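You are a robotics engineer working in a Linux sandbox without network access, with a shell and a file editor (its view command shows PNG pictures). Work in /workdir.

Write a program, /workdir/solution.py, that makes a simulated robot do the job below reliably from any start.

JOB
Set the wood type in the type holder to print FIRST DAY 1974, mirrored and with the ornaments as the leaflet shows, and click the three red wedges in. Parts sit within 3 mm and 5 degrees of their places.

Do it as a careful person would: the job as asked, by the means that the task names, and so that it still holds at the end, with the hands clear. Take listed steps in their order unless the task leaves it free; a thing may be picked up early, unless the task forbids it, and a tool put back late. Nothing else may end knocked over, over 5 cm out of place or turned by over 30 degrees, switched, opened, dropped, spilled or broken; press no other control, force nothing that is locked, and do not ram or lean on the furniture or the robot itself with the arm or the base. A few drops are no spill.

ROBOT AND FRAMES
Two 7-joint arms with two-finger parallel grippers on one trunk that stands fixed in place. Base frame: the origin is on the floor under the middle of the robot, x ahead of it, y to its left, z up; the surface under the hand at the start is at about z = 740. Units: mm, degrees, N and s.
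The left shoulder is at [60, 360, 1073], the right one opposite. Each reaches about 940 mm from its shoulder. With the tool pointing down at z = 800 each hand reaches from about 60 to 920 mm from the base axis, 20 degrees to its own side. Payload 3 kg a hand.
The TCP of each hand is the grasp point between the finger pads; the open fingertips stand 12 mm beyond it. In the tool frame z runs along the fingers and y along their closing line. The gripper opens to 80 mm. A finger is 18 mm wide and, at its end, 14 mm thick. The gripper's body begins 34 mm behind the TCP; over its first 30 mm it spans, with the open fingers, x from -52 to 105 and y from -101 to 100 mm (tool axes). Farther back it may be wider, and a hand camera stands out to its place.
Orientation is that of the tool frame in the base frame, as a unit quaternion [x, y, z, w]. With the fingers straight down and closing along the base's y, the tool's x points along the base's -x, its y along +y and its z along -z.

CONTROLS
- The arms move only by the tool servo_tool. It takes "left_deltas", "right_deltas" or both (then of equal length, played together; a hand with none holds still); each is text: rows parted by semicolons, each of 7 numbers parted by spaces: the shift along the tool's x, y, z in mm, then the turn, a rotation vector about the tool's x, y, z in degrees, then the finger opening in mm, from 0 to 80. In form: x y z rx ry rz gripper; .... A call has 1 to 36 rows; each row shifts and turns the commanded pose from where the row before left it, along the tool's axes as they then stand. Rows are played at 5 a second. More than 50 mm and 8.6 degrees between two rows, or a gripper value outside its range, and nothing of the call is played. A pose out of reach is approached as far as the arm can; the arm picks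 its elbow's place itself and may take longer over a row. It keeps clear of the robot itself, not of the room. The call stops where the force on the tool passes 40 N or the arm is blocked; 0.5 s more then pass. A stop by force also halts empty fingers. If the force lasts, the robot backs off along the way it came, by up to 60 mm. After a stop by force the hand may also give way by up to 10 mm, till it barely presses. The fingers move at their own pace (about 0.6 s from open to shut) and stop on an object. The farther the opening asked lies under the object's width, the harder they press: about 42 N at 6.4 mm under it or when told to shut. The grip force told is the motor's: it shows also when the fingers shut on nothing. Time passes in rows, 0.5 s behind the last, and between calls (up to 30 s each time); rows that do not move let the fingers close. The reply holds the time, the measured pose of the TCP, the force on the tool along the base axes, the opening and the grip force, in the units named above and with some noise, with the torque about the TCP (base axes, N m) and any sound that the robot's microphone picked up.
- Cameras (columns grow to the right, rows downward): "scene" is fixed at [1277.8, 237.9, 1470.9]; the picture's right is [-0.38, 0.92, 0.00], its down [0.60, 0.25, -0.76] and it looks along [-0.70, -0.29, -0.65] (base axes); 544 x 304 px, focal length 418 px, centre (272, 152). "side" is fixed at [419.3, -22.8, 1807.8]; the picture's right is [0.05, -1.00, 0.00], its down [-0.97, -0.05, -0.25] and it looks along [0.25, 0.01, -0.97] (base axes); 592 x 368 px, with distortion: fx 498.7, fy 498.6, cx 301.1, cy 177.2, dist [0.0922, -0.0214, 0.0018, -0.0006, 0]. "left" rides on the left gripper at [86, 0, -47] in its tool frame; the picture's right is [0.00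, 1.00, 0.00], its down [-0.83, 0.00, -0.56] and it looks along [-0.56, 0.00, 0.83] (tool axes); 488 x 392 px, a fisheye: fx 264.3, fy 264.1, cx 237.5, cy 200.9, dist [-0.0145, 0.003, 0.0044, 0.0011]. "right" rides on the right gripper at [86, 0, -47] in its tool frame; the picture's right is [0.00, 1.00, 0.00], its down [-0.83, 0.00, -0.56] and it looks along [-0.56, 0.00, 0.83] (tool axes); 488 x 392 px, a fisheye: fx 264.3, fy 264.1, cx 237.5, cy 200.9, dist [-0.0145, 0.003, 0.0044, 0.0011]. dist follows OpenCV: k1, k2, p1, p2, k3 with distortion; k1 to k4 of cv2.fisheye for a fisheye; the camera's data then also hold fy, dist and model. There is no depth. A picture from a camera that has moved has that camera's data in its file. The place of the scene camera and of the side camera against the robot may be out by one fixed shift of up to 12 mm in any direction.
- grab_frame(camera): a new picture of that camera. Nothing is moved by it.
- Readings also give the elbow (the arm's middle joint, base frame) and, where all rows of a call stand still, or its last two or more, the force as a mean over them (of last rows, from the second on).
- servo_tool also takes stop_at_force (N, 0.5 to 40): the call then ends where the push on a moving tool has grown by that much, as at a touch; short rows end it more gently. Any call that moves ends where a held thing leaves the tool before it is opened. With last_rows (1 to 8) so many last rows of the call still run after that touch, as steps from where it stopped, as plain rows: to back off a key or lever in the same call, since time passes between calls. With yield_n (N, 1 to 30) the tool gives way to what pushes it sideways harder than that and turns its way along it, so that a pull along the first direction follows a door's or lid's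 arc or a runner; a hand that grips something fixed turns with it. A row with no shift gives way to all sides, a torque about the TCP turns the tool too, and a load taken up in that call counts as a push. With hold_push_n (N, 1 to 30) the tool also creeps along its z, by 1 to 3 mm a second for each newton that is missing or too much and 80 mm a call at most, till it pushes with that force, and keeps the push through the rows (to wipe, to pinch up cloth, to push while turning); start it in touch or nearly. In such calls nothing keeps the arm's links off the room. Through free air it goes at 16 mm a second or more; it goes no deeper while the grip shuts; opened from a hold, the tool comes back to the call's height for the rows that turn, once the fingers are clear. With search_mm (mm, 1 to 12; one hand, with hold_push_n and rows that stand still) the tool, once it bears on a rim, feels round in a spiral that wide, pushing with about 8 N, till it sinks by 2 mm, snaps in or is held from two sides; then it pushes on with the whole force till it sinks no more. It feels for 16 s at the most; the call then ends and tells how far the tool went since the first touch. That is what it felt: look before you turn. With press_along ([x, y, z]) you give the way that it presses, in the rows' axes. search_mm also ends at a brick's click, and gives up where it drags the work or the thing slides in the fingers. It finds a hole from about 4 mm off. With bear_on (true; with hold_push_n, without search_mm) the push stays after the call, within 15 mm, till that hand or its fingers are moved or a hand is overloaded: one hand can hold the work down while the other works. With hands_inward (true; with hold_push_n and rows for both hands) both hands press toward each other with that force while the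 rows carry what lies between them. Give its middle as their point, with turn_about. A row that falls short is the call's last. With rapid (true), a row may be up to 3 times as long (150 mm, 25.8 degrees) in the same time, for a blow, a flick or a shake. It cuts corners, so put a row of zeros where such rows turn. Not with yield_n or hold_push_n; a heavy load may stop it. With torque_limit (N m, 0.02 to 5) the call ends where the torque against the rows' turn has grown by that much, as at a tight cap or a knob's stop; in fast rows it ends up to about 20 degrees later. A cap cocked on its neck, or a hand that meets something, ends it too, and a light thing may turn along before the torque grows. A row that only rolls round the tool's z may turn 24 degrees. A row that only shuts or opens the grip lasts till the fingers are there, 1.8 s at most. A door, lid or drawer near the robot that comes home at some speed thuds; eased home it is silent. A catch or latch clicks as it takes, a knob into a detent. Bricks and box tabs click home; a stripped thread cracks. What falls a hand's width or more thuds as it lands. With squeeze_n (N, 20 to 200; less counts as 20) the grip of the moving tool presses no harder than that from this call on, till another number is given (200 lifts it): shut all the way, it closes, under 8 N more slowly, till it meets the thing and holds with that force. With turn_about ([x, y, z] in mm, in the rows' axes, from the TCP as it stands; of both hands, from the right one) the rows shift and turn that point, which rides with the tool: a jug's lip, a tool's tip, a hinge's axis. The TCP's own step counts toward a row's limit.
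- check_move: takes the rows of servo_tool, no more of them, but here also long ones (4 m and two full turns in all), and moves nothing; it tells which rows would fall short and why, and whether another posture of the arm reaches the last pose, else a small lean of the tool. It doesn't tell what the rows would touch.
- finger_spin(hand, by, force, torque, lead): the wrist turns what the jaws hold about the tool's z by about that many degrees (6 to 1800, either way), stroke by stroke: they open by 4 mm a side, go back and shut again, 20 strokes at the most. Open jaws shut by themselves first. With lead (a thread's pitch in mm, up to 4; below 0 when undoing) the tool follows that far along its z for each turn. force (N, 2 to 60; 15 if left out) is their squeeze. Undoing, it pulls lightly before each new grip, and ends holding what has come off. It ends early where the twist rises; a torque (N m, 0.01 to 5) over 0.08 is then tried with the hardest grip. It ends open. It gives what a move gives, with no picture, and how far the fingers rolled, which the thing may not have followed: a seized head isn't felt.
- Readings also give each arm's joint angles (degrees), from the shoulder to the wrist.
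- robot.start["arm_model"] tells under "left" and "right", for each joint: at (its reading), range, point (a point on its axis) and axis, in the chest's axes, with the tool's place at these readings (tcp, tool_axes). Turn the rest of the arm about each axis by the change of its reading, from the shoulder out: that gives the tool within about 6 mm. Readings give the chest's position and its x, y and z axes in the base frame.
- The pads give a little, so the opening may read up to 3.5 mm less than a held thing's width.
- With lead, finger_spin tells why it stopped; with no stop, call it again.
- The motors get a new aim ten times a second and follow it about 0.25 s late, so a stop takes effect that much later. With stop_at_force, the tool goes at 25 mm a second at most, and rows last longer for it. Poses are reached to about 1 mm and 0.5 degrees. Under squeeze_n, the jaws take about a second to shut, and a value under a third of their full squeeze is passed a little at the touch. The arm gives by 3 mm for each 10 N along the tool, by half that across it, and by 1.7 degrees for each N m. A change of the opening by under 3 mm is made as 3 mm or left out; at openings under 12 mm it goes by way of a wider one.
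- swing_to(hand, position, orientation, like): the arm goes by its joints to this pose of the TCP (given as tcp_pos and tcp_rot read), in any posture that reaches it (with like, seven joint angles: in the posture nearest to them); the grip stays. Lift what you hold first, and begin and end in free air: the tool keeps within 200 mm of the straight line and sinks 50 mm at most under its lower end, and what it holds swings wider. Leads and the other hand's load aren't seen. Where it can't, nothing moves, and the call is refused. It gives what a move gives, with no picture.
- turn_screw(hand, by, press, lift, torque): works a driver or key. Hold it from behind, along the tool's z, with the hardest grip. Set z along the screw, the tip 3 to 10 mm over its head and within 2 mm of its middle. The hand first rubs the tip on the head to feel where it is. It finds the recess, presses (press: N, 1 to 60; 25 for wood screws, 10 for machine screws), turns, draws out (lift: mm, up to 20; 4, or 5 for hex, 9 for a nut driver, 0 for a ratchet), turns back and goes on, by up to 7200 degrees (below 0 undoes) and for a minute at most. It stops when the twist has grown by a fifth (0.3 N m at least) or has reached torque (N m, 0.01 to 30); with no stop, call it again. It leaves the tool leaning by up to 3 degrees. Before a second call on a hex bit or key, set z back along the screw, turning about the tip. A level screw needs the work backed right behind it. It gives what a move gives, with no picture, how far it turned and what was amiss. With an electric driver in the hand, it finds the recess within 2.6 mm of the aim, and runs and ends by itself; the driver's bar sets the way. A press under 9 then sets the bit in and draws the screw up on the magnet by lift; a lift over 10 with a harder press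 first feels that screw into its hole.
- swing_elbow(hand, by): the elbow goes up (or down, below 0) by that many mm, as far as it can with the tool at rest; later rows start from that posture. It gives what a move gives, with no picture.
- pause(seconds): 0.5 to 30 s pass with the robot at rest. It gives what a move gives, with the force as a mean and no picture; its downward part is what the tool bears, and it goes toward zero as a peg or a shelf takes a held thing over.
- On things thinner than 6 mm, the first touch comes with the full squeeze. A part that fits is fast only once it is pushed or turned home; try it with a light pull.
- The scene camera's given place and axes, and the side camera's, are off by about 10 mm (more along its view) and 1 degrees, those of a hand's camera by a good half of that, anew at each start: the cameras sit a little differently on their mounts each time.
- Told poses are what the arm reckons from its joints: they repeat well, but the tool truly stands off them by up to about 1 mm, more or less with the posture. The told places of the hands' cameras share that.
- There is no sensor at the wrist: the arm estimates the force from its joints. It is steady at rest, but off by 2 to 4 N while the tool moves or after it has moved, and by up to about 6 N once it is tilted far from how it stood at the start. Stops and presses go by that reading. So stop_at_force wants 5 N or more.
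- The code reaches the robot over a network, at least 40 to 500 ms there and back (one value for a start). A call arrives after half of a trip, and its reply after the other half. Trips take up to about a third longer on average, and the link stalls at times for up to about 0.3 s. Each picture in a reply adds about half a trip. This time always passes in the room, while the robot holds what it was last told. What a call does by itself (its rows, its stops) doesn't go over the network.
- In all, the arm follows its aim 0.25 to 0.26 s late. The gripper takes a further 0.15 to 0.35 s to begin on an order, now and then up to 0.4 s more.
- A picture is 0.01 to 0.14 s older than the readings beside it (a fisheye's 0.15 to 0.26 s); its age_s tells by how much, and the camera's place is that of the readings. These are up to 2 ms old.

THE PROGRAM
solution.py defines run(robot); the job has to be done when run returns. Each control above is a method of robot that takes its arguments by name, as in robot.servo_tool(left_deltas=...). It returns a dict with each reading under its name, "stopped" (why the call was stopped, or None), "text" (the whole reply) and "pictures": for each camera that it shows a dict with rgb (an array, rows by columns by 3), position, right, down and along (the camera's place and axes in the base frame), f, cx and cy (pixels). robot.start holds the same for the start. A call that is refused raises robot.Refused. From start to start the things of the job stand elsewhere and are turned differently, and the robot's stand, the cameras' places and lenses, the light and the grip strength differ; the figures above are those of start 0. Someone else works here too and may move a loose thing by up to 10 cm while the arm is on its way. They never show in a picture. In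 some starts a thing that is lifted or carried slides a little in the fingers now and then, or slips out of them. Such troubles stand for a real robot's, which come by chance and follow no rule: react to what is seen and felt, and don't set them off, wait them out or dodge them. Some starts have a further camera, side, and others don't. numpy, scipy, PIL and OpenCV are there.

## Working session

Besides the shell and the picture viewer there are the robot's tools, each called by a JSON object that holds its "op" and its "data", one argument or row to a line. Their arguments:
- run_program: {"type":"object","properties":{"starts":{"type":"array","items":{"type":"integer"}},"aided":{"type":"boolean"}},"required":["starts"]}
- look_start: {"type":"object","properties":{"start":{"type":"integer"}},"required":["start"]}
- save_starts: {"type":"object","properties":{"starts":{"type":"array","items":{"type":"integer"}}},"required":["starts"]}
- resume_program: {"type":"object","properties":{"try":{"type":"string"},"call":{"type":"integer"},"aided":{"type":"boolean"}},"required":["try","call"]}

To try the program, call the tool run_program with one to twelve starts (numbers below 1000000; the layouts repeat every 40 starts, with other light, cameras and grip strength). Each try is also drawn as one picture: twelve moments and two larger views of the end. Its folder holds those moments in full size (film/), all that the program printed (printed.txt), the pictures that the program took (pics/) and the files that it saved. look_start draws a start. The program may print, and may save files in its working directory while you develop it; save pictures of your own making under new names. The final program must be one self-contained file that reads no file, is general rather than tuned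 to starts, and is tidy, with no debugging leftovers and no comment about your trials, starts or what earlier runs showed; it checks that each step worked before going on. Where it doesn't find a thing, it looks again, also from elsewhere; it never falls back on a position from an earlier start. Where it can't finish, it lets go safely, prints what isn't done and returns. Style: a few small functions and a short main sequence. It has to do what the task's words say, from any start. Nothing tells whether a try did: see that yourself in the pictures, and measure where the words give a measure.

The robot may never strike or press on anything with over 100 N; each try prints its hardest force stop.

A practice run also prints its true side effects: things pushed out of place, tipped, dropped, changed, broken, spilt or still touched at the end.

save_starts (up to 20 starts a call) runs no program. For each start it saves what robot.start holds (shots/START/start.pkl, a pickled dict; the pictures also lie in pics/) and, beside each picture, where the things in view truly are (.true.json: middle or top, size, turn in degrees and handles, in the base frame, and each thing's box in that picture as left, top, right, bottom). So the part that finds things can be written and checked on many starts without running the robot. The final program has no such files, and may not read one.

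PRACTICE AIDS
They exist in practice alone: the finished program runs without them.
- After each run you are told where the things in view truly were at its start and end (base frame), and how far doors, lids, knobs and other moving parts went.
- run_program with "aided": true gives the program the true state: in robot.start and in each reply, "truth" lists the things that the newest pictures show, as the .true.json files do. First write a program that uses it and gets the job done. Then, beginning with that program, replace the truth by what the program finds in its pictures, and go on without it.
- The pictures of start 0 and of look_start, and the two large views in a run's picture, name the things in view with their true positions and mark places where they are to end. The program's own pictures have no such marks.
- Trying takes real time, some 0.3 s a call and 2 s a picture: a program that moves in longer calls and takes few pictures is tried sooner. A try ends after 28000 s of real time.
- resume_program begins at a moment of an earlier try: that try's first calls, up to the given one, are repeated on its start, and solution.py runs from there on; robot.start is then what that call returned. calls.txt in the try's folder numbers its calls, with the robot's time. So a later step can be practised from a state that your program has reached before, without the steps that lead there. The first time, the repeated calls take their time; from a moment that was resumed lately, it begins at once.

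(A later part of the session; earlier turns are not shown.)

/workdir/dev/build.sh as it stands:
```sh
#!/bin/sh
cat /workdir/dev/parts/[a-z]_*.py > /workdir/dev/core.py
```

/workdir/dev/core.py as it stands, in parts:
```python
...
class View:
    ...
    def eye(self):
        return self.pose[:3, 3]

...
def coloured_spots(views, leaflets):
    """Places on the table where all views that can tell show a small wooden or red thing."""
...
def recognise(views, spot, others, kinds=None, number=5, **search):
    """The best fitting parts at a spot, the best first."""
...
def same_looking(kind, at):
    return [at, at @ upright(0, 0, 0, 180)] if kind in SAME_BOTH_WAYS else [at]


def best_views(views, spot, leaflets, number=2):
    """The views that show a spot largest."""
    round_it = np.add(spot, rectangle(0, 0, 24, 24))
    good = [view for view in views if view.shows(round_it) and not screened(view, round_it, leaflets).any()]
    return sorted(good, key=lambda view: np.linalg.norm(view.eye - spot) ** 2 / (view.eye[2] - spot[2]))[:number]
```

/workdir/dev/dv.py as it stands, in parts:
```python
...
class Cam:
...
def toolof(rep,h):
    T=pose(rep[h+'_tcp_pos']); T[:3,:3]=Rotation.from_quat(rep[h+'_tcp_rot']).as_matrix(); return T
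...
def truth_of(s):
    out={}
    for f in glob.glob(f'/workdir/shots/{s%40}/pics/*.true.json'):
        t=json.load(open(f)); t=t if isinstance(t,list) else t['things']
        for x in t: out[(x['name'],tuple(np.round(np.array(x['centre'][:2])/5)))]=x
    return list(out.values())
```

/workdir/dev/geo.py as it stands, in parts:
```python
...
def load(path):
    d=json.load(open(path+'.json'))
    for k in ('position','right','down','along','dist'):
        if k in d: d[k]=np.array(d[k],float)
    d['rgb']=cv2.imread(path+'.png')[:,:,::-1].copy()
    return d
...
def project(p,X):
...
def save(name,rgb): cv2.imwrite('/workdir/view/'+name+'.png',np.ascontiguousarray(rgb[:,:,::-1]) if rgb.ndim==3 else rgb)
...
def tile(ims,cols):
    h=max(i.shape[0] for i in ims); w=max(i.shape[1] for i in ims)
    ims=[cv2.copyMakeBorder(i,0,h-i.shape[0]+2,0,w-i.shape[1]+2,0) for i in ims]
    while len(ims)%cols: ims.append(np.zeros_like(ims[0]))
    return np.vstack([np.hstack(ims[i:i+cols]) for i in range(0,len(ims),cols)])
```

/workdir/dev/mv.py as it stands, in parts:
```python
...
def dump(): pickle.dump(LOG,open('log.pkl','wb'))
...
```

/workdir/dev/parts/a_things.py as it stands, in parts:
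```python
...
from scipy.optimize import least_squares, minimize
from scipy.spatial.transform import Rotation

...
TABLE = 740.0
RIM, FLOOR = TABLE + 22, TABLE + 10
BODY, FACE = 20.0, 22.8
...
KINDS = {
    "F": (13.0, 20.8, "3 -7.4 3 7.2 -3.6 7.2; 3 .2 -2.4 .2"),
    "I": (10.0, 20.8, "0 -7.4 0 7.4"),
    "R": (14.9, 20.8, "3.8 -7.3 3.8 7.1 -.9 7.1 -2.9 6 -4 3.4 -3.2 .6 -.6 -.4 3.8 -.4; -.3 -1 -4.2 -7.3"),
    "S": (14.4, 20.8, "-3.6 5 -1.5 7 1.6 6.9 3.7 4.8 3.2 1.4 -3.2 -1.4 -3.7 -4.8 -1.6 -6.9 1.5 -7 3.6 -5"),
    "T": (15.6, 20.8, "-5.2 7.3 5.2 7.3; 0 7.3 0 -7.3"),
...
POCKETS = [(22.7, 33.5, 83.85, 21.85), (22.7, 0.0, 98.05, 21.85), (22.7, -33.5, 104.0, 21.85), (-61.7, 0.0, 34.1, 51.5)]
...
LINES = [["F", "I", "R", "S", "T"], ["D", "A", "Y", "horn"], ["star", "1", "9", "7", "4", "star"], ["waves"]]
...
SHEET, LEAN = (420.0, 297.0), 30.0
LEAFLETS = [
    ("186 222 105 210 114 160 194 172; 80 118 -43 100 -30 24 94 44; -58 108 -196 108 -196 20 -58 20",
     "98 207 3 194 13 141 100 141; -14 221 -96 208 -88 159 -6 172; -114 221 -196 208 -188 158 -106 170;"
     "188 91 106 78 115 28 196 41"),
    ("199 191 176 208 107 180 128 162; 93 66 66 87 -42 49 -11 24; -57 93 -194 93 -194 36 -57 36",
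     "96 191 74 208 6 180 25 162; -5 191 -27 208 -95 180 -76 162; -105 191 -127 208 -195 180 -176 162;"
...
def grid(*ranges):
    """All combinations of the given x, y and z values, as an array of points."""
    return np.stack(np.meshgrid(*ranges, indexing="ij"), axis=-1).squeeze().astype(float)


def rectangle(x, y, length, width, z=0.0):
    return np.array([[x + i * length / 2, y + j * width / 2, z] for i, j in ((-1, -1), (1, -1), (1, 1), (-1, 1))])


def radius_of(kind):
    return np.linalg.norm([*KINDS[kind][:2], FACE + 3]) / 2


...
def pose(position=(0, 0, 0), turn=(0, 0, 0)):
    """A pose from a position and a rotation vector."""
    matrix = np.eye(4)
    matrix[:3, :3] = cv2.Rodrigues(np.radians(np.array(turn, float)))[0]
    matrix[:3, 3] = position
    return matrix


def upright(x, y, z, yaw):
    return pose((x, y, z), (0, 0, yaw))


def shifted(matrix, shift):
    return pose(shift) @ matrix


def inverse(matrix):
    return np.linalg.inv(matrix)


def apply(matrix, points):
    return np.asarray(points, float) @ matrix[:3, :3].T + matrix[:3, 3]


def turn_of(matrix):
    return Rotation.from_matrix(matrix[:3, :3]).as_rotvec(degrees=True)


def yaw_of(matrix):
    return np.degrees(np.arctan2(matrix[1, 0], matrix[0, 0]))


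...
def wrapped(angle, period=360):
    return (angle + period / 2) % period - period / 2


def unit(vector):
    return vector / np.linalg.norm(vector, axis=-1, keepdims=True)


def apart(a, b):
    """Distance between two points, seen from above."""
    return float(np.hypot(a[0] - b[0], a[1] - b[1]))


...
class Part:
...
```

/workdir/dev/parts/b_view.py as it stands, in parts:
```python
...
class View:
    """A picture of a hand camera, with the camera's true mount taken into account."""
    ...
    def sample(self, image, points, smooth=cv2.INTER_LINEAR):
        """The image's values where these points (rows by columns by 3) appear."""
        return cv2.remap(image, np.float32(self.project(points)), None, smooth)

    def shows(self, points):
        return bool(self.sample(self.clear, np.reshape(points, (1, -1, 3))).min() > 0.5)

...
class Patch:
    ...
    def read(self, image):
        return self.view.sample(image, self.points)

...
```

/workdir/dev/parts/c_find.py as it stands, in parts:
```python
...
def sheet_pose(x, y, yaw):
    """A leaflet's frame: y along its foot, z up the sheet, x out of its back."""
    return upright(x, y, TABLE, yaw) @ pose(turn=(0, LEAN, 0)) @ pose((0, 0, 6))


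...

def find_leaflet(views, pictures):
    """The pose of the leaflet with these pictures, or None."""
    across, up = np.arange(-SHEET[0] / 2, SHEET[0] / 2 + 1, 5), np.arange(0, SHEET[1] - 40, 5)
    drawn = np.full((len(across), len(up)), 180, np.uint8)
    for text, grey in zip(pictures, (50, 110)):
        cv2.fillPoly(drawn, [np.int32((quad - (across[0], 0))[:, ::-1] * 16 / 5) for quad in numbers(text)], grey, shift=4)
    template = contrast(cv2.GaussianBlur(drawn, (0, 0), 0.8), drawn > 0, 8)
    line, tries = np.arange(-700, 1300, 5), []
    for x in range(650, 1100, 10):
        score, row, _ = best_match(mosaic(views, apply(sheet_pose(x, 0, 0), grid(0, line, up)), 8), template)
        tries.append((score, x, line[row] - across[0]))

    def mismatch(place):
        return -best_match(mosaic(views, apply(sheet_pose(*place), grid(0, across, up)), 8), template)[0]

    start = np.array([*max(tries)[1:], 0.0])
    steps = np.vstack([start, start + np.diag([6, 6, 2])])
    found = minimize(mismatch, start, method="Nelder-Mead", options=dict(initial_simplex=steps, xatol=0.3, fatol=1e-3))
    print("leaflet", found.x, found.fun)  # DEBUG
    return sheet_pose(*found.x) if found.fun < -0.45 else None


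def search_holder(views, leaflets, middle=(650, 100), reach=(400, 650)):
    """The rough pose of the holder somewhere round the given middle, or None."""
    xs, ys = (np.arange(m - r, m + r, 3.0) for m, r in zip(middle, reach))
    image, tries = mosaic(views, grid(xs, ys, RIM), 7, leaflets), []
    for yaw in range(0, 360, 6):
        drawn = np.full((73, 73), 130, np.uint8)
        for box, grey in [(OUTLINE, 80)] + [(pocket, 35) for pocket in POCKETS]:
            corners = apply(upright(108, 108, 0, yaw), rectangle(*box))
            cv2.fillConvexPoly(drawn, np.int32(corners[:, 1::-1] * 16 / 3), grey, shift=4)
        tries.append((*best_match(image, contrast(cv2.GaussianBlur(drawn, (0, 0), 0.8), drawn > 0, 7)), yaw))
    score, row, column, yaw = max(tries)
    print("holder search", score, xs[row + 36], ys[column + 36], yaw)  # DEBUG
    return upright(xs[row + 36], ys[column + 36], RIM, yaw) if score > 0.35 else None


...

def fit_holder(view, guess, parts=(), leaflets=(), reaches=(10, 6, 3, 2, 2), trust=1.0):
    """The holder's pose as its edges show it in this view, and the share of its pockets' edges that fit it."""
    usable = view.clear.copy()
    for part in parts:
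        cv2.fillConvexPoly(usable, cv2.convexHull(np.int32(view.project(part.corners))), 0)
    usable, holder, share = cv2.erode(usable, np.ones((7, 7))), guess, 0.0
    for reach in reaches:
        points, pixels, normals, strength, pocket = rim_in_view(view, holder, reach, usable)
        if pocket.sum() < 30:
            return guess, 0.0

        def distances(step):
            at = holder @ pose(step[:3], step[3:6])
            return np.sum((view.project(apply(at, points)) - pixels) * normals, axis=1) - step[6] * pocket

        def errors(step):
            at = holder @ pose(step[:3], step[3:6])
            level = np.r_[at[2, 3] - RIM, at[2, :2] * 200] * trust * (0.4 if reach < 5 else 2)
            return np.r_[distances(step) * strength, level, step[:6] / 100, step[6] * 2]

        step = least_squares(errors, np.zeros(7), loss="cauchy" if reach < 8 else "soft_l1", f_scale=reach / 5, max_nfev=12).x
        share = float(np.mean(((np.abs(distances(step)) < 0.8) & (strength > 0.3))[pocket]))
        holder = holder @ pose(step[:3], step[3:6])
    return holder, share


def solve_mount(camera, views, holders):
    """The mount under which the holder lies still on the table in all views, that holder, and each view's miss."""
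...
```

View /workdir/view/a.png

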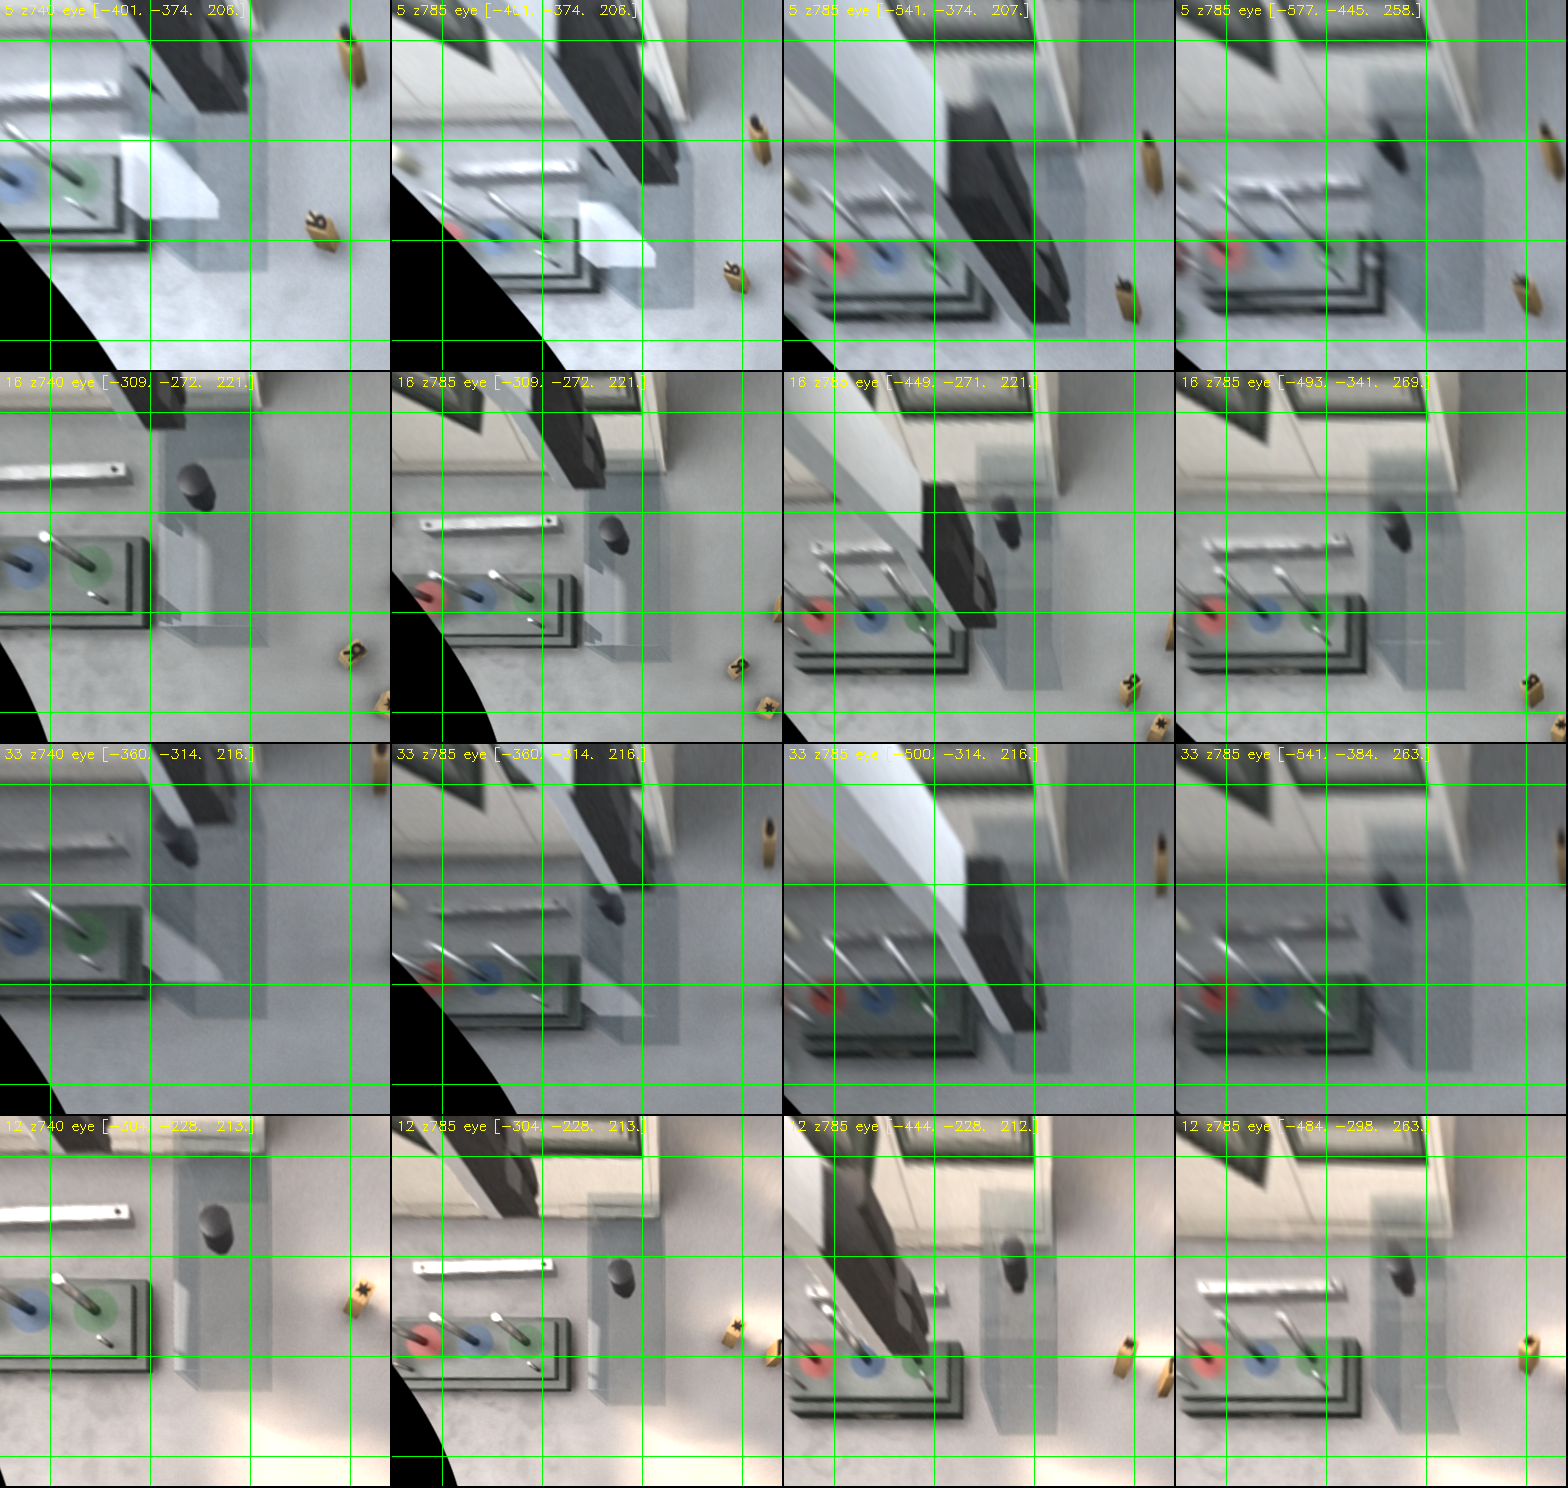

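```bash
cd /workdir/dev; df -h /workdir | tail -1; ls ../runs/008_start5 ../runs/008_start5/pics | head -20; du -sh ../runs/008_start5
cat > parts/e_hand.py <<'E'
# ---------------------------------------------------------------- the hands

DOWN = pose(turn=(0, 180, 0))
TIP = 12.0
TRAVEL = TABLE + 70
SQUEEZE = 25


class Setback(Exception):
    """A step has not worked, and has to be planned anew."""


def pointing(position, heading=0.0, pitch=0.0):
    """A tool pose with the fingers down, or pitched forward, and the camera behind them."""
    return upright(*position, heading) @ pose(turn=(0, -pitch, 0)) @ DOWN


def at_height(tool, z):
    return shifted(tool, (0, 0, z - tool[2, 3]))


def hand_boxes(opening):
    """Middles and half sizes of the boxes that fingers, body, camera and wrist fill, in the tool's frame."""
    half = opening / 2
    boxes = [((-9, half, -10), (9, half + 14, TIP)), ((-11, half + 4, -34), (11, half + 27, -8))]
    boxes += [(np.multiply(low, (1, -1, 1)), np.multiply(high, (1, -1, 1))) for low, high in boxes]
    boxes += [((-33, -101, -100), (33, 101, -34)), ((-52, -22, -100), (-33, 22, -34)),
              ((33, -22, -100), (105, 22, -28)), ((-65, -65, -330), (65, 65, -100))]
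    low, high = np.array(boxes, float).transpose(1, 0, 2)
    return (low + high) / 2, np.abs(high - low) / 2


def lowest(tool, opening):
    """The height of the hand's lowest corner."""
    middles, halves = hand_boxes(opening)
    return float((apply(tool, middles)[:, 2] - halves @ np.abs(tool[2, :3])).min())


def clearance(tool, opening, obstacles):
    """How far the hand is from the table and from the nearest obstacle point."""
    middles, halves = hand_boxes(opening)
    points = (obstacles - tool[:3, 3]) @ tool[:3, :3]
    points = points[(np.abs(points[:, :2]) < 125).all(axis=1)]
    outside = np.maximum(np.abs(points[:, None] - middles) - halves, 0)
    return min(np.sqrt((outside ** 2).sum(axis=2).min(initial=1e4)), lowest(tool, opening) - TABLE)


class Hand:
    """One arm with its gripper and its camera."""

    def __init__(self, robot, name):
        self.robot, self.name, self.reading = robot, name, robot.start
        self.side = 1 if name == "left" else -1
        self.shoulder = np.array([60, 360 * self.side, 1073])
        self.park = pointing((350, 500 * self.side, 980))
        self.opening, self.held = 80.0, None
        self.mount = self.balance = None

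    @property
    def tool(self):
        tool = pose(self.reading[f"{self.name}_tcp_pos"])
        tool[:3, :3] = Rotation.from_quat(self.reading[f"{self.name}_tcp_rot"]).as_matrix()
        return tool

    @property
    def width(self):
        return self.reading[f"{self.name}_grip_width"]

    def look(self):
        picture = self.robot.grab_frame(camera=self.name)["pictures"][self.name]
        view = View(picture, self, self.tool, self.width)
        LOG.view(view)  # DEBUG
        return view

    def wrist_middle(self, tool):
        """The heading that the tool has at this place with the wrist in the middle of its range."""
        return np.degrees(np.arctan2(*(tool[:3, 3] - self.shoulder)[1::-1])) - 45 * self.side

    def heading(self, tool):
        middle = self.wrist_middle(tool)
        return middle + wrapped(np.degrees(np.arctan2(-tool[0, 1], tool[1, 1])) - middle)

    def leeway(self, tool):
        """How much stretch or turn of the wrist is left at this pose; below 0 it is out of reach."""
        along = tool[:3, 2]
        back = self.shoulder - (tool[:3, 3] - 207 * along)
        stretch = np.linalg.norm(back - 88 * unit(back - along * (back @ along)))
        return min(713 - stretch, 156 - abs(self.heading(tool) - self.wrist_middle(tool)), tool[1, 3] * self.side + 290)

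    def line(self, start, end, step=45.0):
        """Poses from start to end, a row apart, that turn the way the wrist can."""
        first, last = (np.r_[at[:3, 3], self.heading(at), turn_of(upright(0, 0, 0, -self.heading(at)) @ at @ DOWN)]
                       for at in (start, end))
        count = int(max(np.linalg.norm((last - first)[:3]) / step, np.linalg.norm((last - first)[3:]) / 8)) + 1
        return [upright(*at[:4]) @ pose(turn=at[4:]) @ DOWN for at in np.linspace(first, last, count + 1)[1:]]

    def rows(self, poses):
        steps = [inverse(a) @ b for a, b in zip(poses, poses[1:])]
        return [" ".join(f"{value:.3f}" for value in (*step[:3, 3], *turn_of(step), self.opening)) for step in steps]

    def can_follow(self, poses):
        poses = [self.tool, *poses[::-1][::len(poses) // 36 + 1][::-1]]
        return "short" not in self.robot.check_move(**{f"{self.name}_deltas": "; ".join(self.rows(poses))})["text"]

    def play(self, poses, rest=1, **options):
        """Moves through the poses; gives why it was stopped, or None."""
        rows = self.rows([self.tool, *poses] + [poses[-1]] * rest)
        for first in range(0, len(rows), 36):
            deltas = {f"{self.name}_deltas": "; ".join(rows[first:first + 36])}
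            self.reading = self.robot.servo_tool(**deltas, squeeze_n=SQUEEZE, **options)
            LOG.move(self, poses[-1], options)  # DEBUG
            if self.reading["stopped"]:
                return self.reading["stopped"]
        return None

    def move(self, target, step=45.0, **options):
        return self.play(self.line(self.tool, target, step), **options)

    def shift(self, vector, step=45.0, **options):
        return self.move(shifted(self.tool, vector), step, **options)

    def off(self, target):
        """How far the tool is from a pose, with a degree counted as half a mm."""
        miss = inverse(target) @ self.tool
        return max(np.linalg.norm(miss[:3, 3]), np.linalg.norm(turn_of(miss)) / 2)

    def settle(self, target, within):
        """Corrects the pose till the tool reads as close to the target as asked."""
        for _ in range(4):
            if self.off(target) > within and self.move(target, step=12, stop_at_force=10):
                raise Setback("the hand has met something")

    def set_fingers(self, opening):
        self.opening = min(opening, 80.0)
        self.play([self.tool], rest=2)


E
cat > parts/f_scene.py <<'E'
# ---------------------------------------------------------------- what is where


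def box_points(at, low, high, spacing):
    """Points that fill a box."""
    axes = [np.linspace(a, b, int((b - a) / spacing) + 2) if b > a else a for a, b in zip(low, high)]
    return apply(at, grid(*axes).reshape(-1, 3))


def leaflet_points(leaflet, with_kit):
    """Points on a leaflet and the sides of its stand, and on the room that a kit takes up before it."""
    half, foot = SHEET[0] / 2, upright(*leaflet[:2, 3], TABLE, yaw_of(leaflet))
    points = [box_points(leaflet, (0, -half, -6), (0, half, SHEET[1]), 10)]
    for side in (-half, half):
        behind = box_points(foot, (0, side, 0), (150, side, 250), 15)
        points.append(behind[apply(inverse(leaflet), behind)[:, 0] > 0])
    if with_kit:
        points += [box_points(foot, (-238, -220, 50), (0, 0, 50), 12), box_points(foot, (-150, -196, 78), (-120, 0, 78), 12)]
    return np.vstack(points)


class Scene:
    """All that is known about the table: leaflets, holder, loose parts, and the parts set into the holder."""

    def __init__(self, robot):
        self.hands = [Hand(robot, "left"), Hand(robot, "right")]
        self.leaflets, self.fixtures = [], np.zeros((0, 3))
        self.holder, self.area = None, None
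        self.loose, self.set = [], []

    @property
    def seated(self):
        return [Part(part.kind, self.holder @ part.pose, seated=True) for part in self.set]

    def obstacles(self, without=None):
        points = [self.fixtures, box_points(self.holder, (-88, -56, 0), (88, 56, 0), 5)]
        for part in self.loose + self.seated:
            if part is not without:
                width, depth = KINDS[part.kind][:2]
                points.append(box_points(part.pose, (-width / 2, -depth / 2, 0), (width / 2, depth / 2, FACE), 8))
        return np.vstack(points)


def route(scene, hand, start, end):
    """Poses that lead above the parts and round the leaflets from start to end, or None."""
    start_up, end_up = (at_height(at, max(at[2, 3], TRAVEL)) for at in (start, end))
    for back, rise in ((0, 0), (50, 0), (110, 0), (110, 60), (200, 60)):
        detour = [shifted(at, (-np.clip(at[0, 3] - 500, 0, back), 0, rise)) for at in (start_up, end_up) if back]
        corners = [start, start_up, *detour, end_up, end]
        poses = [at for a, b in zip(corners, corners[1:]) if not np.allclose(a, b) for at in hand.line(a, b)] or [end]
        needed = min(8.0, *(clearance(at, hand.opening, scene.fixtures) - 0.5 for at in (start, end)))
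        if all(clearance(at, hand.opening, scene.fixtures) >= needed for at in poses):
            return poses
    return None


def travel(scene, hand, target):
    """Takes the hand to the target, with the other one out of the way."""
    for other in scene.hands:
        if other is not hand and other.off(other.park) > 30:
            other.play(route(scene, other, other.tool, other.park) or other.line(other.tool, other.park))
    poses = route(scene, hand, hand.tool, target)
    if poses is None:
        raise Setback("there is no free way")
    stopped = hand.play(poses, rest=2)
    if stopped or hand.off(target) > 6:
        raise Setback(stopped or "the arm falls short")


def locate_leaflets(scene, views):
    found = [find_leaflet(views, pictures) for pictures in LEAFLETS]
    scene.leaflets = [leaflet for leaflet in found if leaflet is not None]
    scene.fixtures = np.vstack([np.zeros((0, 3))] + [leaflet_points(at, n > 0) for n, at in enumerate(found) if at is not None])


def possible(scene, hand, tool):
    return hand.leeway(tool) > 0 and clearance(tool, 80, scene.fixtures) > 20


def look_from(scene, hand, targets):
    """Views from those of the targets that the hand can get to."""
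    views = []
    for target in targets:
        while hand.leeway(target) < 15 and apart(target[:3, 3], hand.shoulder) > 650:
            target = shifted(target, 10 * unit((hand.shoulder - target[:3, 3]) * (1, 1, 0)))
        if possible(scene, hand, target):
            travel(scene, hand, target)
            views.append(hand.look())
    return views


def survey(scene, offset=0):
    """Views of the whole table from both hands."""
    views = []
    for hand, lanes in zip(scene.hands, ((450, 290, 130), (-310, -140, 30))):
        places = [(x + offset, y - offset, 910) for n, y in enumerate(lanes) for x in (470, 615, 760)[::(-1) ** n]]
        hand.opening = 80.0
        views += look_from(scene, hand, [pointing(place) for place in places])
    return views


def locate_holder(scene, view, near=True):
    """Measures the holder in this view, where it was or where it has been moved to; tells whether it was seen."""
    parts = scene.seated + ([carried(view.camera)] if view.camera.held else [])
    holder, share = fit_holder(view, scene.holder, parts)
    if share < 0.75:
        rough = search_holder([view], scene.leaflets, scene.holder[:2, 3], (240, 240))
        if rough is not None:
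            parts[:len(scene.set)] = [Part(part.kind, rough @ part.pose) for part in scene.set]
            holder, share = fit_holder(view, rough, parts, (10, 8, 6, 4, 3, 2, 2))
    LOG.holder(scene, holder, share)  # DEBUG
    if share >= 0.75:
        scene.holder = holder
    return share >= 0.75


def carried(hand):
    return Part(hand.held.kind, hand.tool @ hand.held.pose)


def holder_lookout(scene, hand, turn, aside):
    """A pose from which the hand sees the whole holder, turned and set aside as asked."""
    heading = np.degrees(np.arctan2(*(scene.holder[:3, 3] - hand.shoulder)[1::-1])) + turn
    target = pointing(apply(upright(*scene.holder[:3, 3], heading), (-25, aside, 125)), heading)
    for _ in range(40):
        if hand.leeway(target) < 15 or not possible(scene, hand, target):
            target = shifted(target, 10 * unit((hand.shoulder - target[:3, 3]) * (1, 1, 0)))
    return target


def calibrate(scene, hand):
    """Finds how the camera really sits on the hand, from views of the holder from several sides."""
    views, holders = [], []
    for turn, aside in [(-85, 0), (-40, 55), (0, -55), (40, 55), (85, 0), (60, -40), (0, 40), (-60, -40)] * 2:
        for view in look_from(scene, hand, [holder_lookout(scene, hand, turn, aside)]):
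            rough = search_holder([view], scene.leaflets, scene.holder[:2, 3], (240, 240))
            holder, share = (None, 0) if rough is None else fit_holder(view, rough, (), (10, 8, 6, 4, 3, 2, 2), trust=0.02)
            if share > 0.8 and view.shows(apply(holder, rectangle(0, 0, 150, 90))):
                views, holders, scene.holder = views + [view], holders + [holder], rough
        while len(views) >= 5:
            mount, holder, misses = solve_mount(hand, views, holders)
            LOG.say("mount", hand.name, (inverse(hand.mount) @ mount)[:3, 3], turn_of(inverse(hand.mount) @ mount), misses)  # DEBUG
            if misses.max() < 2.5:
                hand.mount, scene.holder = mount, holder
                return
            views, holders = views[1:], holders[1:]
    raise Setback("the holder can't be measured")


def note_new_parts(scene, views, near=None):
    """Adds the parts that the views show and that aren't known yet."""
    def unknown(spot):
        on_holder = np.all(np.abs(apply(inverse(scene.holder), spot)[:2]) < (100, 68))
        return not on_holder and all(apart(spot, part.middle) > radius_of(part.kind) for part in scene.loose)

    spots = [spot for spot in coloured_spots(views, scene.leaflets) if near is None or apart(spot, near) < 130]
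    for spot in spots:
        sources = best_views(views, spot, scene.leaflets)
        if unknown(spot) and sources:
            others = [Part("R", upright(*other[:2], TABLE, 0)) for other in spots if apart(other, spot) > 30 and unknown(other)]
            part = recognise(sources, spot, others + scene.loose + scene.seated)[0]
            LOG.part("new", part)  # DEBUG
            if part.misfit < 0.23 and all(apart(part.middle, other.middle) > 12 for other in scene.loose):
                scene.loose.append(part)


def look_round(scene):
    """Finds the leaflets, the holder and the parts, and calibrates the cameras on the way."""
    overview = []
    for hand, y in zip(scene.hands, (380, -100)):
        overview += look_from(scene, hand, [pointing((450, y, 1000), pitch=25)])
    locate_leaflets(scene, overview)
    for offset in (0, 40, -40):
        views = survey(scene, offset)
        scene.holder = search_holder(views, scene.leaflets)
        if scene.holder is not None:
            break
    else:
        raise Setback("the holder can't be found")
    for hand in scene.hands[::-1]:
        calibrate(scene, hand)
    locate_leaflets(scene, overview + views[2::3])
    note_new_parts(scene, views)
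    scene.area = cv2.convexHull(np.float32([part.middle[:2] for part in scene.loose] + [scene.holder[:2, 3]]))


E
sed -i 's/def fit_holder(view, guess, parts=(), leaflets=(), reaches/def fit_holder(view, guess, parts=(), reaches/' parts/c_find.py
cat > parts/g_plan.py <<'E'
# ---------------------------------------------------------------- planning

GRIP_HEIGHT = 15.5
OVER_TYPE = FLOOR + FACE + 0.8


def places():
    """Kind and pose in the holder's frame of all the type, in the leaflet's order, and of the three wedges."""
    result = []
    for (x, y, length, _), line in zip(POCKETS, LINES):
        kinds = line if line == ["waves"] else line + ["wedge"]
        widths = np.array([KINDS[kind][0] for kind in kinds])
        widths += (length - widths.sum()) / len(kinds)
        middles = x + length / 2 - np.cumsum(widths) + widths / 2
        result += [Part(kind, pose((middle, y, FLOOR - RIM))) for kind, middle in zip(kinds, middles)]
    return sorted(result, key=lambda place: place.kind == "wedge")


@dataclass(frozen=True)
class Grip:
    """A way to hold an upright part: quarter turns from across its depth, the tool's pitch, and a twist."""
    quarter: int
    pitch: float = 0.0
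    twist: float = 0.0
    height: float = GRIP_HEIGHT

    def tool(self, at, twisted=True):
        heading = 90 * self.quarter + self.twist * twisted
        return at @ pointing((0, 0, self.height), heading, self.pitch) @ pose((0, 0, -TIP))

    def span(self, kind):
        return KINDS[kind][1 - self.quarter % 2]

    def opening(self, kind):
        across = KINDS[kind][self.quarter % 2]
        return self.span(kind) * np.cos(np.radians(self.twist)) + across * abs(np.sin(np.radians(self.twist))) + 9

    @property
    def awkwardness(self):
        return abs(self.pitch) / 8 + abs(self.twist) / 4


SETTING_GRIPS = [Grip(quarter, pitch) for quarter, pitch in product((0, 2), (0, 8, -8))]
FETCHING_GRIPS = [Grip(quarter, pitch, twist, 13.0)
                  for quarter, pitch, twist in product(range(4), (0, 10, 20, -10, -20, -28, -35), (0, 12, -12, 24, -24))]


@dataclass
class Plan:
    """Which hand takes a part how, and the pose where it lets go of it; on the table unless it is direct."""
    hand: Hand
    grip: Grip
    goal: np.ndarray
    direct: bool


def strain(hand, tool, opening, obstacles):
    """A cost that grows as a pose, or the way down to it, gets tight; infinite where it can't be had."""
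    leeway = hand.leeway(tool)
    if leeway < 0:
        return np.inf
    room = min(clearance(at, opening, obstacles) for at in (tool, at_height(tool, max(TRAVEL, tool[2, 3]))))
    return np.inf if room < 1.5 else 8 / room + 20 / (leeway + 8)


def release_pose(seat, opening):
    """The tool's pose above a part's seat where the fingers stay clear of the type round it."""
    return shifted(seat, (0, 0, max(OVER_TYPE - lowest(seat, opening), 0.5)))


def settings(scene, place):
    """Cost and plan of each way in which a hand can set a part into this place."""
    options = []
    for hand, grip, goal in product(scene.hands, SETTING_GRIPS, same_looking(place.kind, place.pose)):
        opening = grip.opening(place.kind)
        cost = strain(hand, release_pose(grip.tool(scene.holder @ goal), opening), opening, scene.fixtures)
        if cost < np.inf:
            options.append((cost + 3 * grip.awkwardness, Plan(hand, grip, goal, True)))
    return options


def takings(options, part, obstacles):
    """Those of the options with which the part can be taken up, with that cost added, the easiest first."""
    costs = [(cost + strain(plan.hand, plan.grip.tool(part.pose), plan.grip.opening(part.kind), obstacles), plan) for cost, plan in options]
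    return sorted((option for option in costs if option[0] < np.inf), key=lambda option: option[0])


def free_spots(scene, obstacles):
    """Places among the parts with plenty of room, the handiest for both hands first."""
    spots = [spot for spot in grid(np.arange(380, 800, 20), np.arange(-300, 400, 20), TABLE).reshape(-1, 3)
             if cv2.pointPolygonTest(scene.area, (spot[0], spot[1]), True) > -40]
    room = KDTree(obstacles[:, :2]).query(np.array(spots)[:, :2])[0]
    costs = [apart(spot, (560, scene.holder[1, 3] / 2)) - 6 * min(free, 70) for spot, free in zip(spots, room)]
    return [spots[n] for n in np.argsort(costs) if room[n] > 35]


def stopover(scene, hand, kind, hold, opening, options, obstacles):
    """A pose on the table for a part held in this way, from which one of the options can take it on; or None."""
    for spot in free_spots(scene, obstacles)[:60:3]:
        near, tries = obstacles[np.linalg.norm(obstacles - spot, axis=1) < 260], []
        for yaw in range(0, 360, 20):
            part = Part(kind, upright(*spot, yaw))
            cost = strain(hand, part.pose @ hold, opening, near)
            tries += [(cost + onward, yaw) for onward, _ in takings(options, part, near)[:1]] if cost < np.inf else []
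        if tries:
            return upright(*spot, min(tries)[1])
    return None


def plans(scene, part, place):
    """Ways to get the part on toward its place, the best first: straight there, or by a stopover on the table."""
    options, obstacles = settings(scene, place), scene.obstacles(without=part)
    near = obstacles[np.linalg.norm(obstacles - part.middle, axis=1) < 260]
    yield from (plan for _, plan in takings(options, part, near))
    fetches = [(grip.awkwardness, Plan(hand, grip, None, False)) for hand, grip in product(scene.hands, FETCHING_GRIPS)]
    for _, plan in takings(fetches, part, near)[:8] if options else ():
        hold, opening = plan.grip.tool(np.eye(4), twisted=False), plan.grip.opening(part.kind)
        plan.goal = stopover(scene, plan.hand, part.kind, hold, opening, options, obstacles)
        if plan.goal is not None:
            yield plan


E
sed -i 's/^from scipy.spatial.transform import Rotation/from scipy.spatial import KDTree\nfrom scipy.spatial.transform import Rotation/' parts/a_things.py; sh build.sh
cat > t19.py <<'E'
from dv import *
KIND={'f':'F','i':'I','r':'R','s':'S','t':'T','d':'D','a':'A','y':'Y','horn':'horn','star':'star','one':'1','nine':'9','seven':'7','four':'4'}
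class Rb: pass
out={}
for s in range(40):
    d=pickle.load(open(f'/workdir/shots/{s}/start.pkl','rb')); T=truth_of(s)
    h=[x for x in T if x['name']=='type holder'][0]; H=upright(*h['centre'][:2],RIM,h['yaw'])
    parts=[]
    for x in T:
        if x is not h and x['name']!='type holder':
            p=Part(KIND[x['name'].split()[-2]],upright(*x['centre'][:2],TABLE,x['yaw']))
            if all(apart(p.middle,q.middle)>8 for q in parts): parts.append(p)
    V=[]
    for n in ('left','right'):
        c=Cam(); v=View(d['pictures'][n],c,toolof(d,n)); V.append(v)
        # shift the camera so that the true parts land on their colour
        pts=np.array([apply(p.pose,box_points(np.eye(4),(-5,-8,4),(5,8,20),6)) for p in parts]).reshape(1,-1,3)
        w=cv2.GaussianBlur(v.wood,(0,0),1.5); m0=c.mount
        def cost(x):
            c.mount=m0@pose(x[:3]); return -(v.sample(w,pts)).mean()/w.std()+.0005*(x@x)
        best=min((cost(np.array(x,float)),x) for x in product(range(-12,13,4),range(-12,13,4),(-10,0,10)))[1]
        r=minimize(cost,best,method='Nelder-Mead',options=dict(initial_simplex=np.vstack([best,best+np.eye(3)*3]))); cost(r.x)
    import io,contextlib
    with contextlib.redirect_stdout(io.StringIO()): B=[find_leaflet(V,p) for p in LEAFLETS]
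    out[s]=(H,parts,B); print(s,len(parts),[None if b is None else (int(b[0,3]-3),int(b[1,3]),round(yaw_of(b),1)) for b in B],end='; ')
pickle.dump(out,open('layouts.pkl','wb'))
E
python3 t19.py | sed 's/np.float64//g'
```

```text
/dev/vda        252G  1.8G   80G   3% /
../runs/008_start5:
calls.txt
film
film.png
log.pkl
pics
printed.txt
solution.py

../runs/008_start5/pics:
000_left.json
000_left.png
000_right.json
000_right.png
000_scene.json
000_scene.png
000_side.json
000_side.png
002_left.json
002_left.png
27M	../runs/008_start5
0 15 [(833, -11, (-0.1)), (840, 620, (-1.7))]; 1 15 [(838, 187, (-0.9)), (848, 824, (-2.2))]; 2 15 [(826, 37, (-0.1)), (843, 676, (-0.6))]; 3 15 [(887, 140, (0.4)), (886, 140, (-0.0))]; 4 15 [(835, -9, (0.1)), (838, -9, (0.6))]; 5 15 [(927, 164, (-0.9)), (929, 822, (0.1))]; 6 15 [(872, 166, (0.6)), (898, 833, (-1.3))]; 7 15 [(833, -9, (-0.2)), (840, -11, (1.5))]; 8 15 [(826, 93, (0.2)), (961, 487, (2.3))]; 9 15 [(834, -14, (0.5)), (837, 623, (-0.2))]; 10 15 [None, None]; 11 15 [(837, -9, (-0.6)), (943, -323, (0.3))]; 12 15 [(816, -17, (-0.5)), (828, 667, (0.0))]; 13 15 [(821, 147, (-0.1)), (840, 723, (-1.8))]; 14 15 [(833, -5, (-0.3)), (832, 617, (-1.0))]; 15 15 [(838, 190, (0.6)), (839, 189, (0.3))]; 16 15 [(826, 76, (-0.7)), (837, 722, (-0.5))]; 17 15 [(887, 90, (0.5)), (995, -213, (-1.4))]; 18 15 [(833, 90, (-0.5)), (835, 88, (-0.0))]; 19 15 [(818, 182, (1.5)), (958, -91, (5.4))]; 20 15 [(824, -34, (-0.6)), (841, 629, (0.1))]; 21 15 [(889, 92, (-0.3)), (999, -200, (1.1))]; 22 15 [(834, -8, (-0.8)), (968, 388, (3.3))]; 23 15 [(828, 4, (0.7)), (838, 617, (-0.8))]; 24 15 [(833, 138, (0.4)), None]; 25 15 [(837, 142, (0.3)), (837, 140, (-0.1))]; 26 15 [(822, 105, (-1.1)), (837, 724, (0.8))]; 27 15 [(865, 141, (0.0)), (887, 775, (0.5))]; 28 15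 [(835, 87, (0.8)), (834, 719, (-0.4))]; 29 15 [(888, 42, (0.1)), (875, 39, (-0.7))]; 30 15 [(834, -10, (0.5)), (836, 623, (-0.7))]; 31 15 [(822, 93, (2.4)), (841, 725, (1.0))]; 32 15 [(834, 191, (2.7)), (960, -99, (6.2))]; 33 15 [(885, 138, (0.7)), (887, 766, (-1.9))]; 34 15 [(834, 38, (0.5)), (976, 444, (-0.3))]; 35 15 [(838, -12, (-0.0)), (977, 391, (-0.9))]; 36 15 [(884, 139, (-0.6)), (987, -151, (4.1))]; 37 15 [(886, 142, (0.4)), (888, 141, (1.0))]; 38 15 [(820, 43, (-0.6)), (939, -252, (0.6))]; 39 15 [(874, 61, (2.3)), None]; 
```

```bash
cd /workdir/dev; python3 - <<'E'
s=open('parts/c_find.py').read()
s=s.replace('''def find_leaflet(views, pictures):
    """The pose of the leaflet with these pictures, or None."""''','''def find_leaflet(views, pictures, xs=(650, 1100), ys=(-700, 900)):
    """The pose of the leaflet with these pictures that stands within the given bounds, or None."""''')
s=s.replace('''    line, tries = np.arange(-700, 1300, 5), []
    for x in range(650, 1100, 10):''','''    line, tries = np.arange(*ys, 5), []
    for x in np.arange(*xs, 10):''')
s=s.replace("found.fun < -0.45","found.fun < -0.5").replace('''    print("leaflet", found.x, found.fun)  # DEBUG''','''    LOG.say("leaflet", found.x, found.fun)  # DEBUG''').replace('''    print("holder search"''','''    LOG.say("holder search"''')
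open('parts/c_find.py','w').write(s)
s=open('parts/f_scene.py').read()
old=s[s.index("def locate_leaflets"):s.index("def possible")]
new='''def locate_leaflets(scene, views):
    """Finds the job's leaflet, and that of the neighbouring kit if one stands to its left."""
    own = find_leaflet(views, LEAFLETS[0])
    if own is not None:
        x, y = own[:2, 3]
        other = find_leaflet(views, LEAFLETS[1], (x - 50, x + 60), (y + 200, y + 1200))
        scene.leaflets = [own] if other is None else [own, other]
        scene.fixtures = np.vstack([leaflet_points(leaflet, leaflet is other) for leaflet in scene.leaflets])


'''
s=s.replace(old,new)
open('parts/f_scene.py','w').write(s)
E
cat > dbg.py <<'E'
import numpy as np, pickle, time, sys
np.set_printoptions(precision=2,suppress=True,linewidth=200)
class Log:
    def __init__(s): s.on=False; s.views=[]; s.t0=time.time(); s.scene=None; s.f=None
    def start(s,scene): s.on=True; s.scene=scene; s.f=open('debug.txt','w'); s.v=open('views.pkl','wb'); s.n=0
    def say(s,*a):
        if s.on: print('%4d'%(time.time()-s.t0),*[('%.2f'%x if isinstance(x,(float,np.floating)) else x) for x in a],file=s.f,flush=True)
    def view(s,v):
        if not s.on: return
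        sc=s.scene; h=v.camera
        pickle.dump(dict(n=s.n,hand=h.name,pic={k:x for k,x in v.picture.items() if k!='rgb'},tool=v.tool,opening=v.opening,mount=h.mount,balance=h.balance,
            held=h.held and (h.held.kind,h.held.pose),holder=sc.holder,leaflets=sc.leaflets,area=sc.area,loose=[(p.kind,p.pose,p.misfit) for p in sc.loose],set=[(p.kind,p.pose) for p in sc.set]),s.v); s.v.flush()
        s.say('view',s.n,h.name); s.n+=1
    def move(s,h,target,opt):
        if not s.on: return
        r=h.reading; extra=[l for l in r['text'].split('\n') if not l.startswith(('left','right','chest','t:'))]
        s.say('  move',h.name[0],target[:3,3],'hd %.0f'%h.heading(target),'err',h.tool[:3,3]-target[:3,3],'w %.1f'%h.width,'F',np.array(r[h.name+'_force']),'t',r['t'],opt or '',extra or '')
    def part(s,tag,p):
        if s.on: s.say(tag,p.kind,p.middle,'yaw %.1f'%np.degrees(np.arctan2(p.pose[1,0],p.pose[0,0])),'up %.2f'%p.pose[2,2],'misfit',p.misfit)
    def holder(s,sc,h,share):
        if s.on: s.say('holder',h[:3,3],'yaw %.2f'%np.degrees(np.arctan2(h[1,0],h[0,0])),'tilt',np.degrees(h[2,:2]),'share',share)
LOG=Log()
E
python3 - <<'E'
s=open('/workdir/dev/parts/a_things.py').read()
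s=s.replace("from scipy.spatial.transform import Rotation\n","from scipy.spatial.transform import Rotation\nimport sys; sys.path.insert(0, '/workdir/dev'); from dbg import LOG  # DEBUG\n")
open('/workdir/dev/parts/a_things.py','w').write(s)
E
sh build.sh
cat > t20.py <<'E'
from dv import *
Ls=pickle.load(open('layouts.pkl','rb'))
class Rb:
    start=pickle.load(open('/workdir/shots/0/start.pkl','rb'))
def scene_of(s):
    H,parts,B=Ls[s]; sc=Scene(Rb); b=B[0] if B[0] is not None else sheet_pose(830,0,0)
    b=sheet_pose(b[0,3]-3,b[1,3],0); o=B[1] if B[1] is not None and B[1][1,3]>b[1,3]+550 else shifted(b,(5,630,0))
    sc.leaflets=[b,o]; sc.fixtures=np.vstack([leaflet_points(b,0),leaflet_points(o,1)]); sc.holder=H; sc.loose=list(parts)
    sc.area=cv2.convexHull(np.float32([p.middle[:2] for p in parts]+[H[:2,3]])); return sc
if __name__=='__main__':
  for s in map(int,sys.argv[1:]) if sys.argv[1:] else range(40):
    sc=scene_of(s); t=time.time(); out=[]; nd=0;nf=0
    for pl in places():
        if not settings(sc,pl): out.append('NOSET:'+pl.kind); continue
        c=[p for p in sc.loose if p.kind==pl.kind]
        if not c: continue
        p=c[0]; plan=next(plans(sc,p,pl),None)
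        if plan is None: out.append('NOPICK:%s%s yaw %d dleaf %s'%(p.kind,p.middle[:2],yaw_of(p.pose),p.middle[:2]-sc.leaflets[0][:2,3]))
        elif plan.direct: nd+=1
        else:
            nf+=1
            if plan.grip.awkwardness>2.6: out.append('%s(p%d t%d)'%(p.kind,plan.grip.pitch,plan.grip.twist))
        sc.loose.remove(p)
    print(s,nd,nf,'%.0fs'%(time.time()-t),*out,flush=True)
E
python3 t20.py
```

```text
0 11 4 1s T(p10 t12)
1 12 3 1s
2 14 0 0s NOPICK:Y[898. 292.] yaw 46 dleaf [ 68.46 254.08]
3 10 5 1s I(p-28 t12)
4 14 1 0s 7(p-28 t0)
5 11 4 0s 1(p20 t12) 9(p-28 t0)
6 13 2 0s 1(p10 t12)
7 13 2 1s
8 11 4 1s
9 13 2 0s
10 15 0 0s
11 13 2 0s
12 15 0 0s
13 14 1 0s
14 10 5 1s star(p-28 t0)
15 13 2 0s
16 11 3 1s NOPICK:F[ 919. -168.] yaw 40 dleaf [  89.05 -244.95]
17 10 5 1s
18 11 4 1s
19 13 2 0s
20 12 3 0s
21 10 5 1s I(p-28 t0) horn(p-28 t-24)
22 12 3 1s
23 11 4 1s 7(p-28 t0)
24 11 4 1s S(p-28 t0) 4(p-28 t0)
25 15 0 0s
26 12 3 0s S(p20 t-12)
27 10 5 1s S(p-28 t0)
28 12 2 1s 7(p-28 t0) NOPICK:4[929. 410.] yaw 98 dleaf [ 90.43 322.37]
29 14 1 0s
30 14 1 0s
31 12 3 1s
32 12 2 0s NOPICK:R[895. 440.] yaw -132 dleaf [ 57.42 248.43]
33 13 2 0s A(p-35 t12)
34 12 3 1s I(p-28 t12)
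35 13 2 0s
36 8 7 1s A(p-28 t0) star(p0 t-12) 7(p10 t12)
37 11 4 0s 7(p-28 t0)
38 13 2 1s 7(p-28 t0)
39 14 1 0s Y(p-28 t0)
```

```bash
cd /workdir/dev; cat > t21.py <<'E'
from dv import *
import geo
Ls=pickle.load(open('layouts.pkl','rb')); ims=[]
for s in (5,16,0,2,28,32):
  for cam in ('scene',):
    p=load(f'/workdir/shots/{s}/pics/000_{cam}'); b=Ls[s][2][0]; f=upright(b[0,3]-6,b[1,3],740,0)
    im=cv2.resize(p['rgb'],None,fx=1.45,fy=1.45,interpolation=cv2.INTER_CUBIC)
    for poly in ([[0,-210,0],[0,210,0],[152,210,263],[152,-210,263]],[[0,140,0],[150,140,0],[150,140,200]],[[0,-140,0],[150,-140,0],[150,-140,200]]):
        cv2.polylines(im,[np.int32(geo.project(p,apply(f,poly))*1.45)],True,(0,255,0))
    ims.append(im)
save('a',tile(ims,2))
E
python3 t21.py
```

```text
(no output)
```

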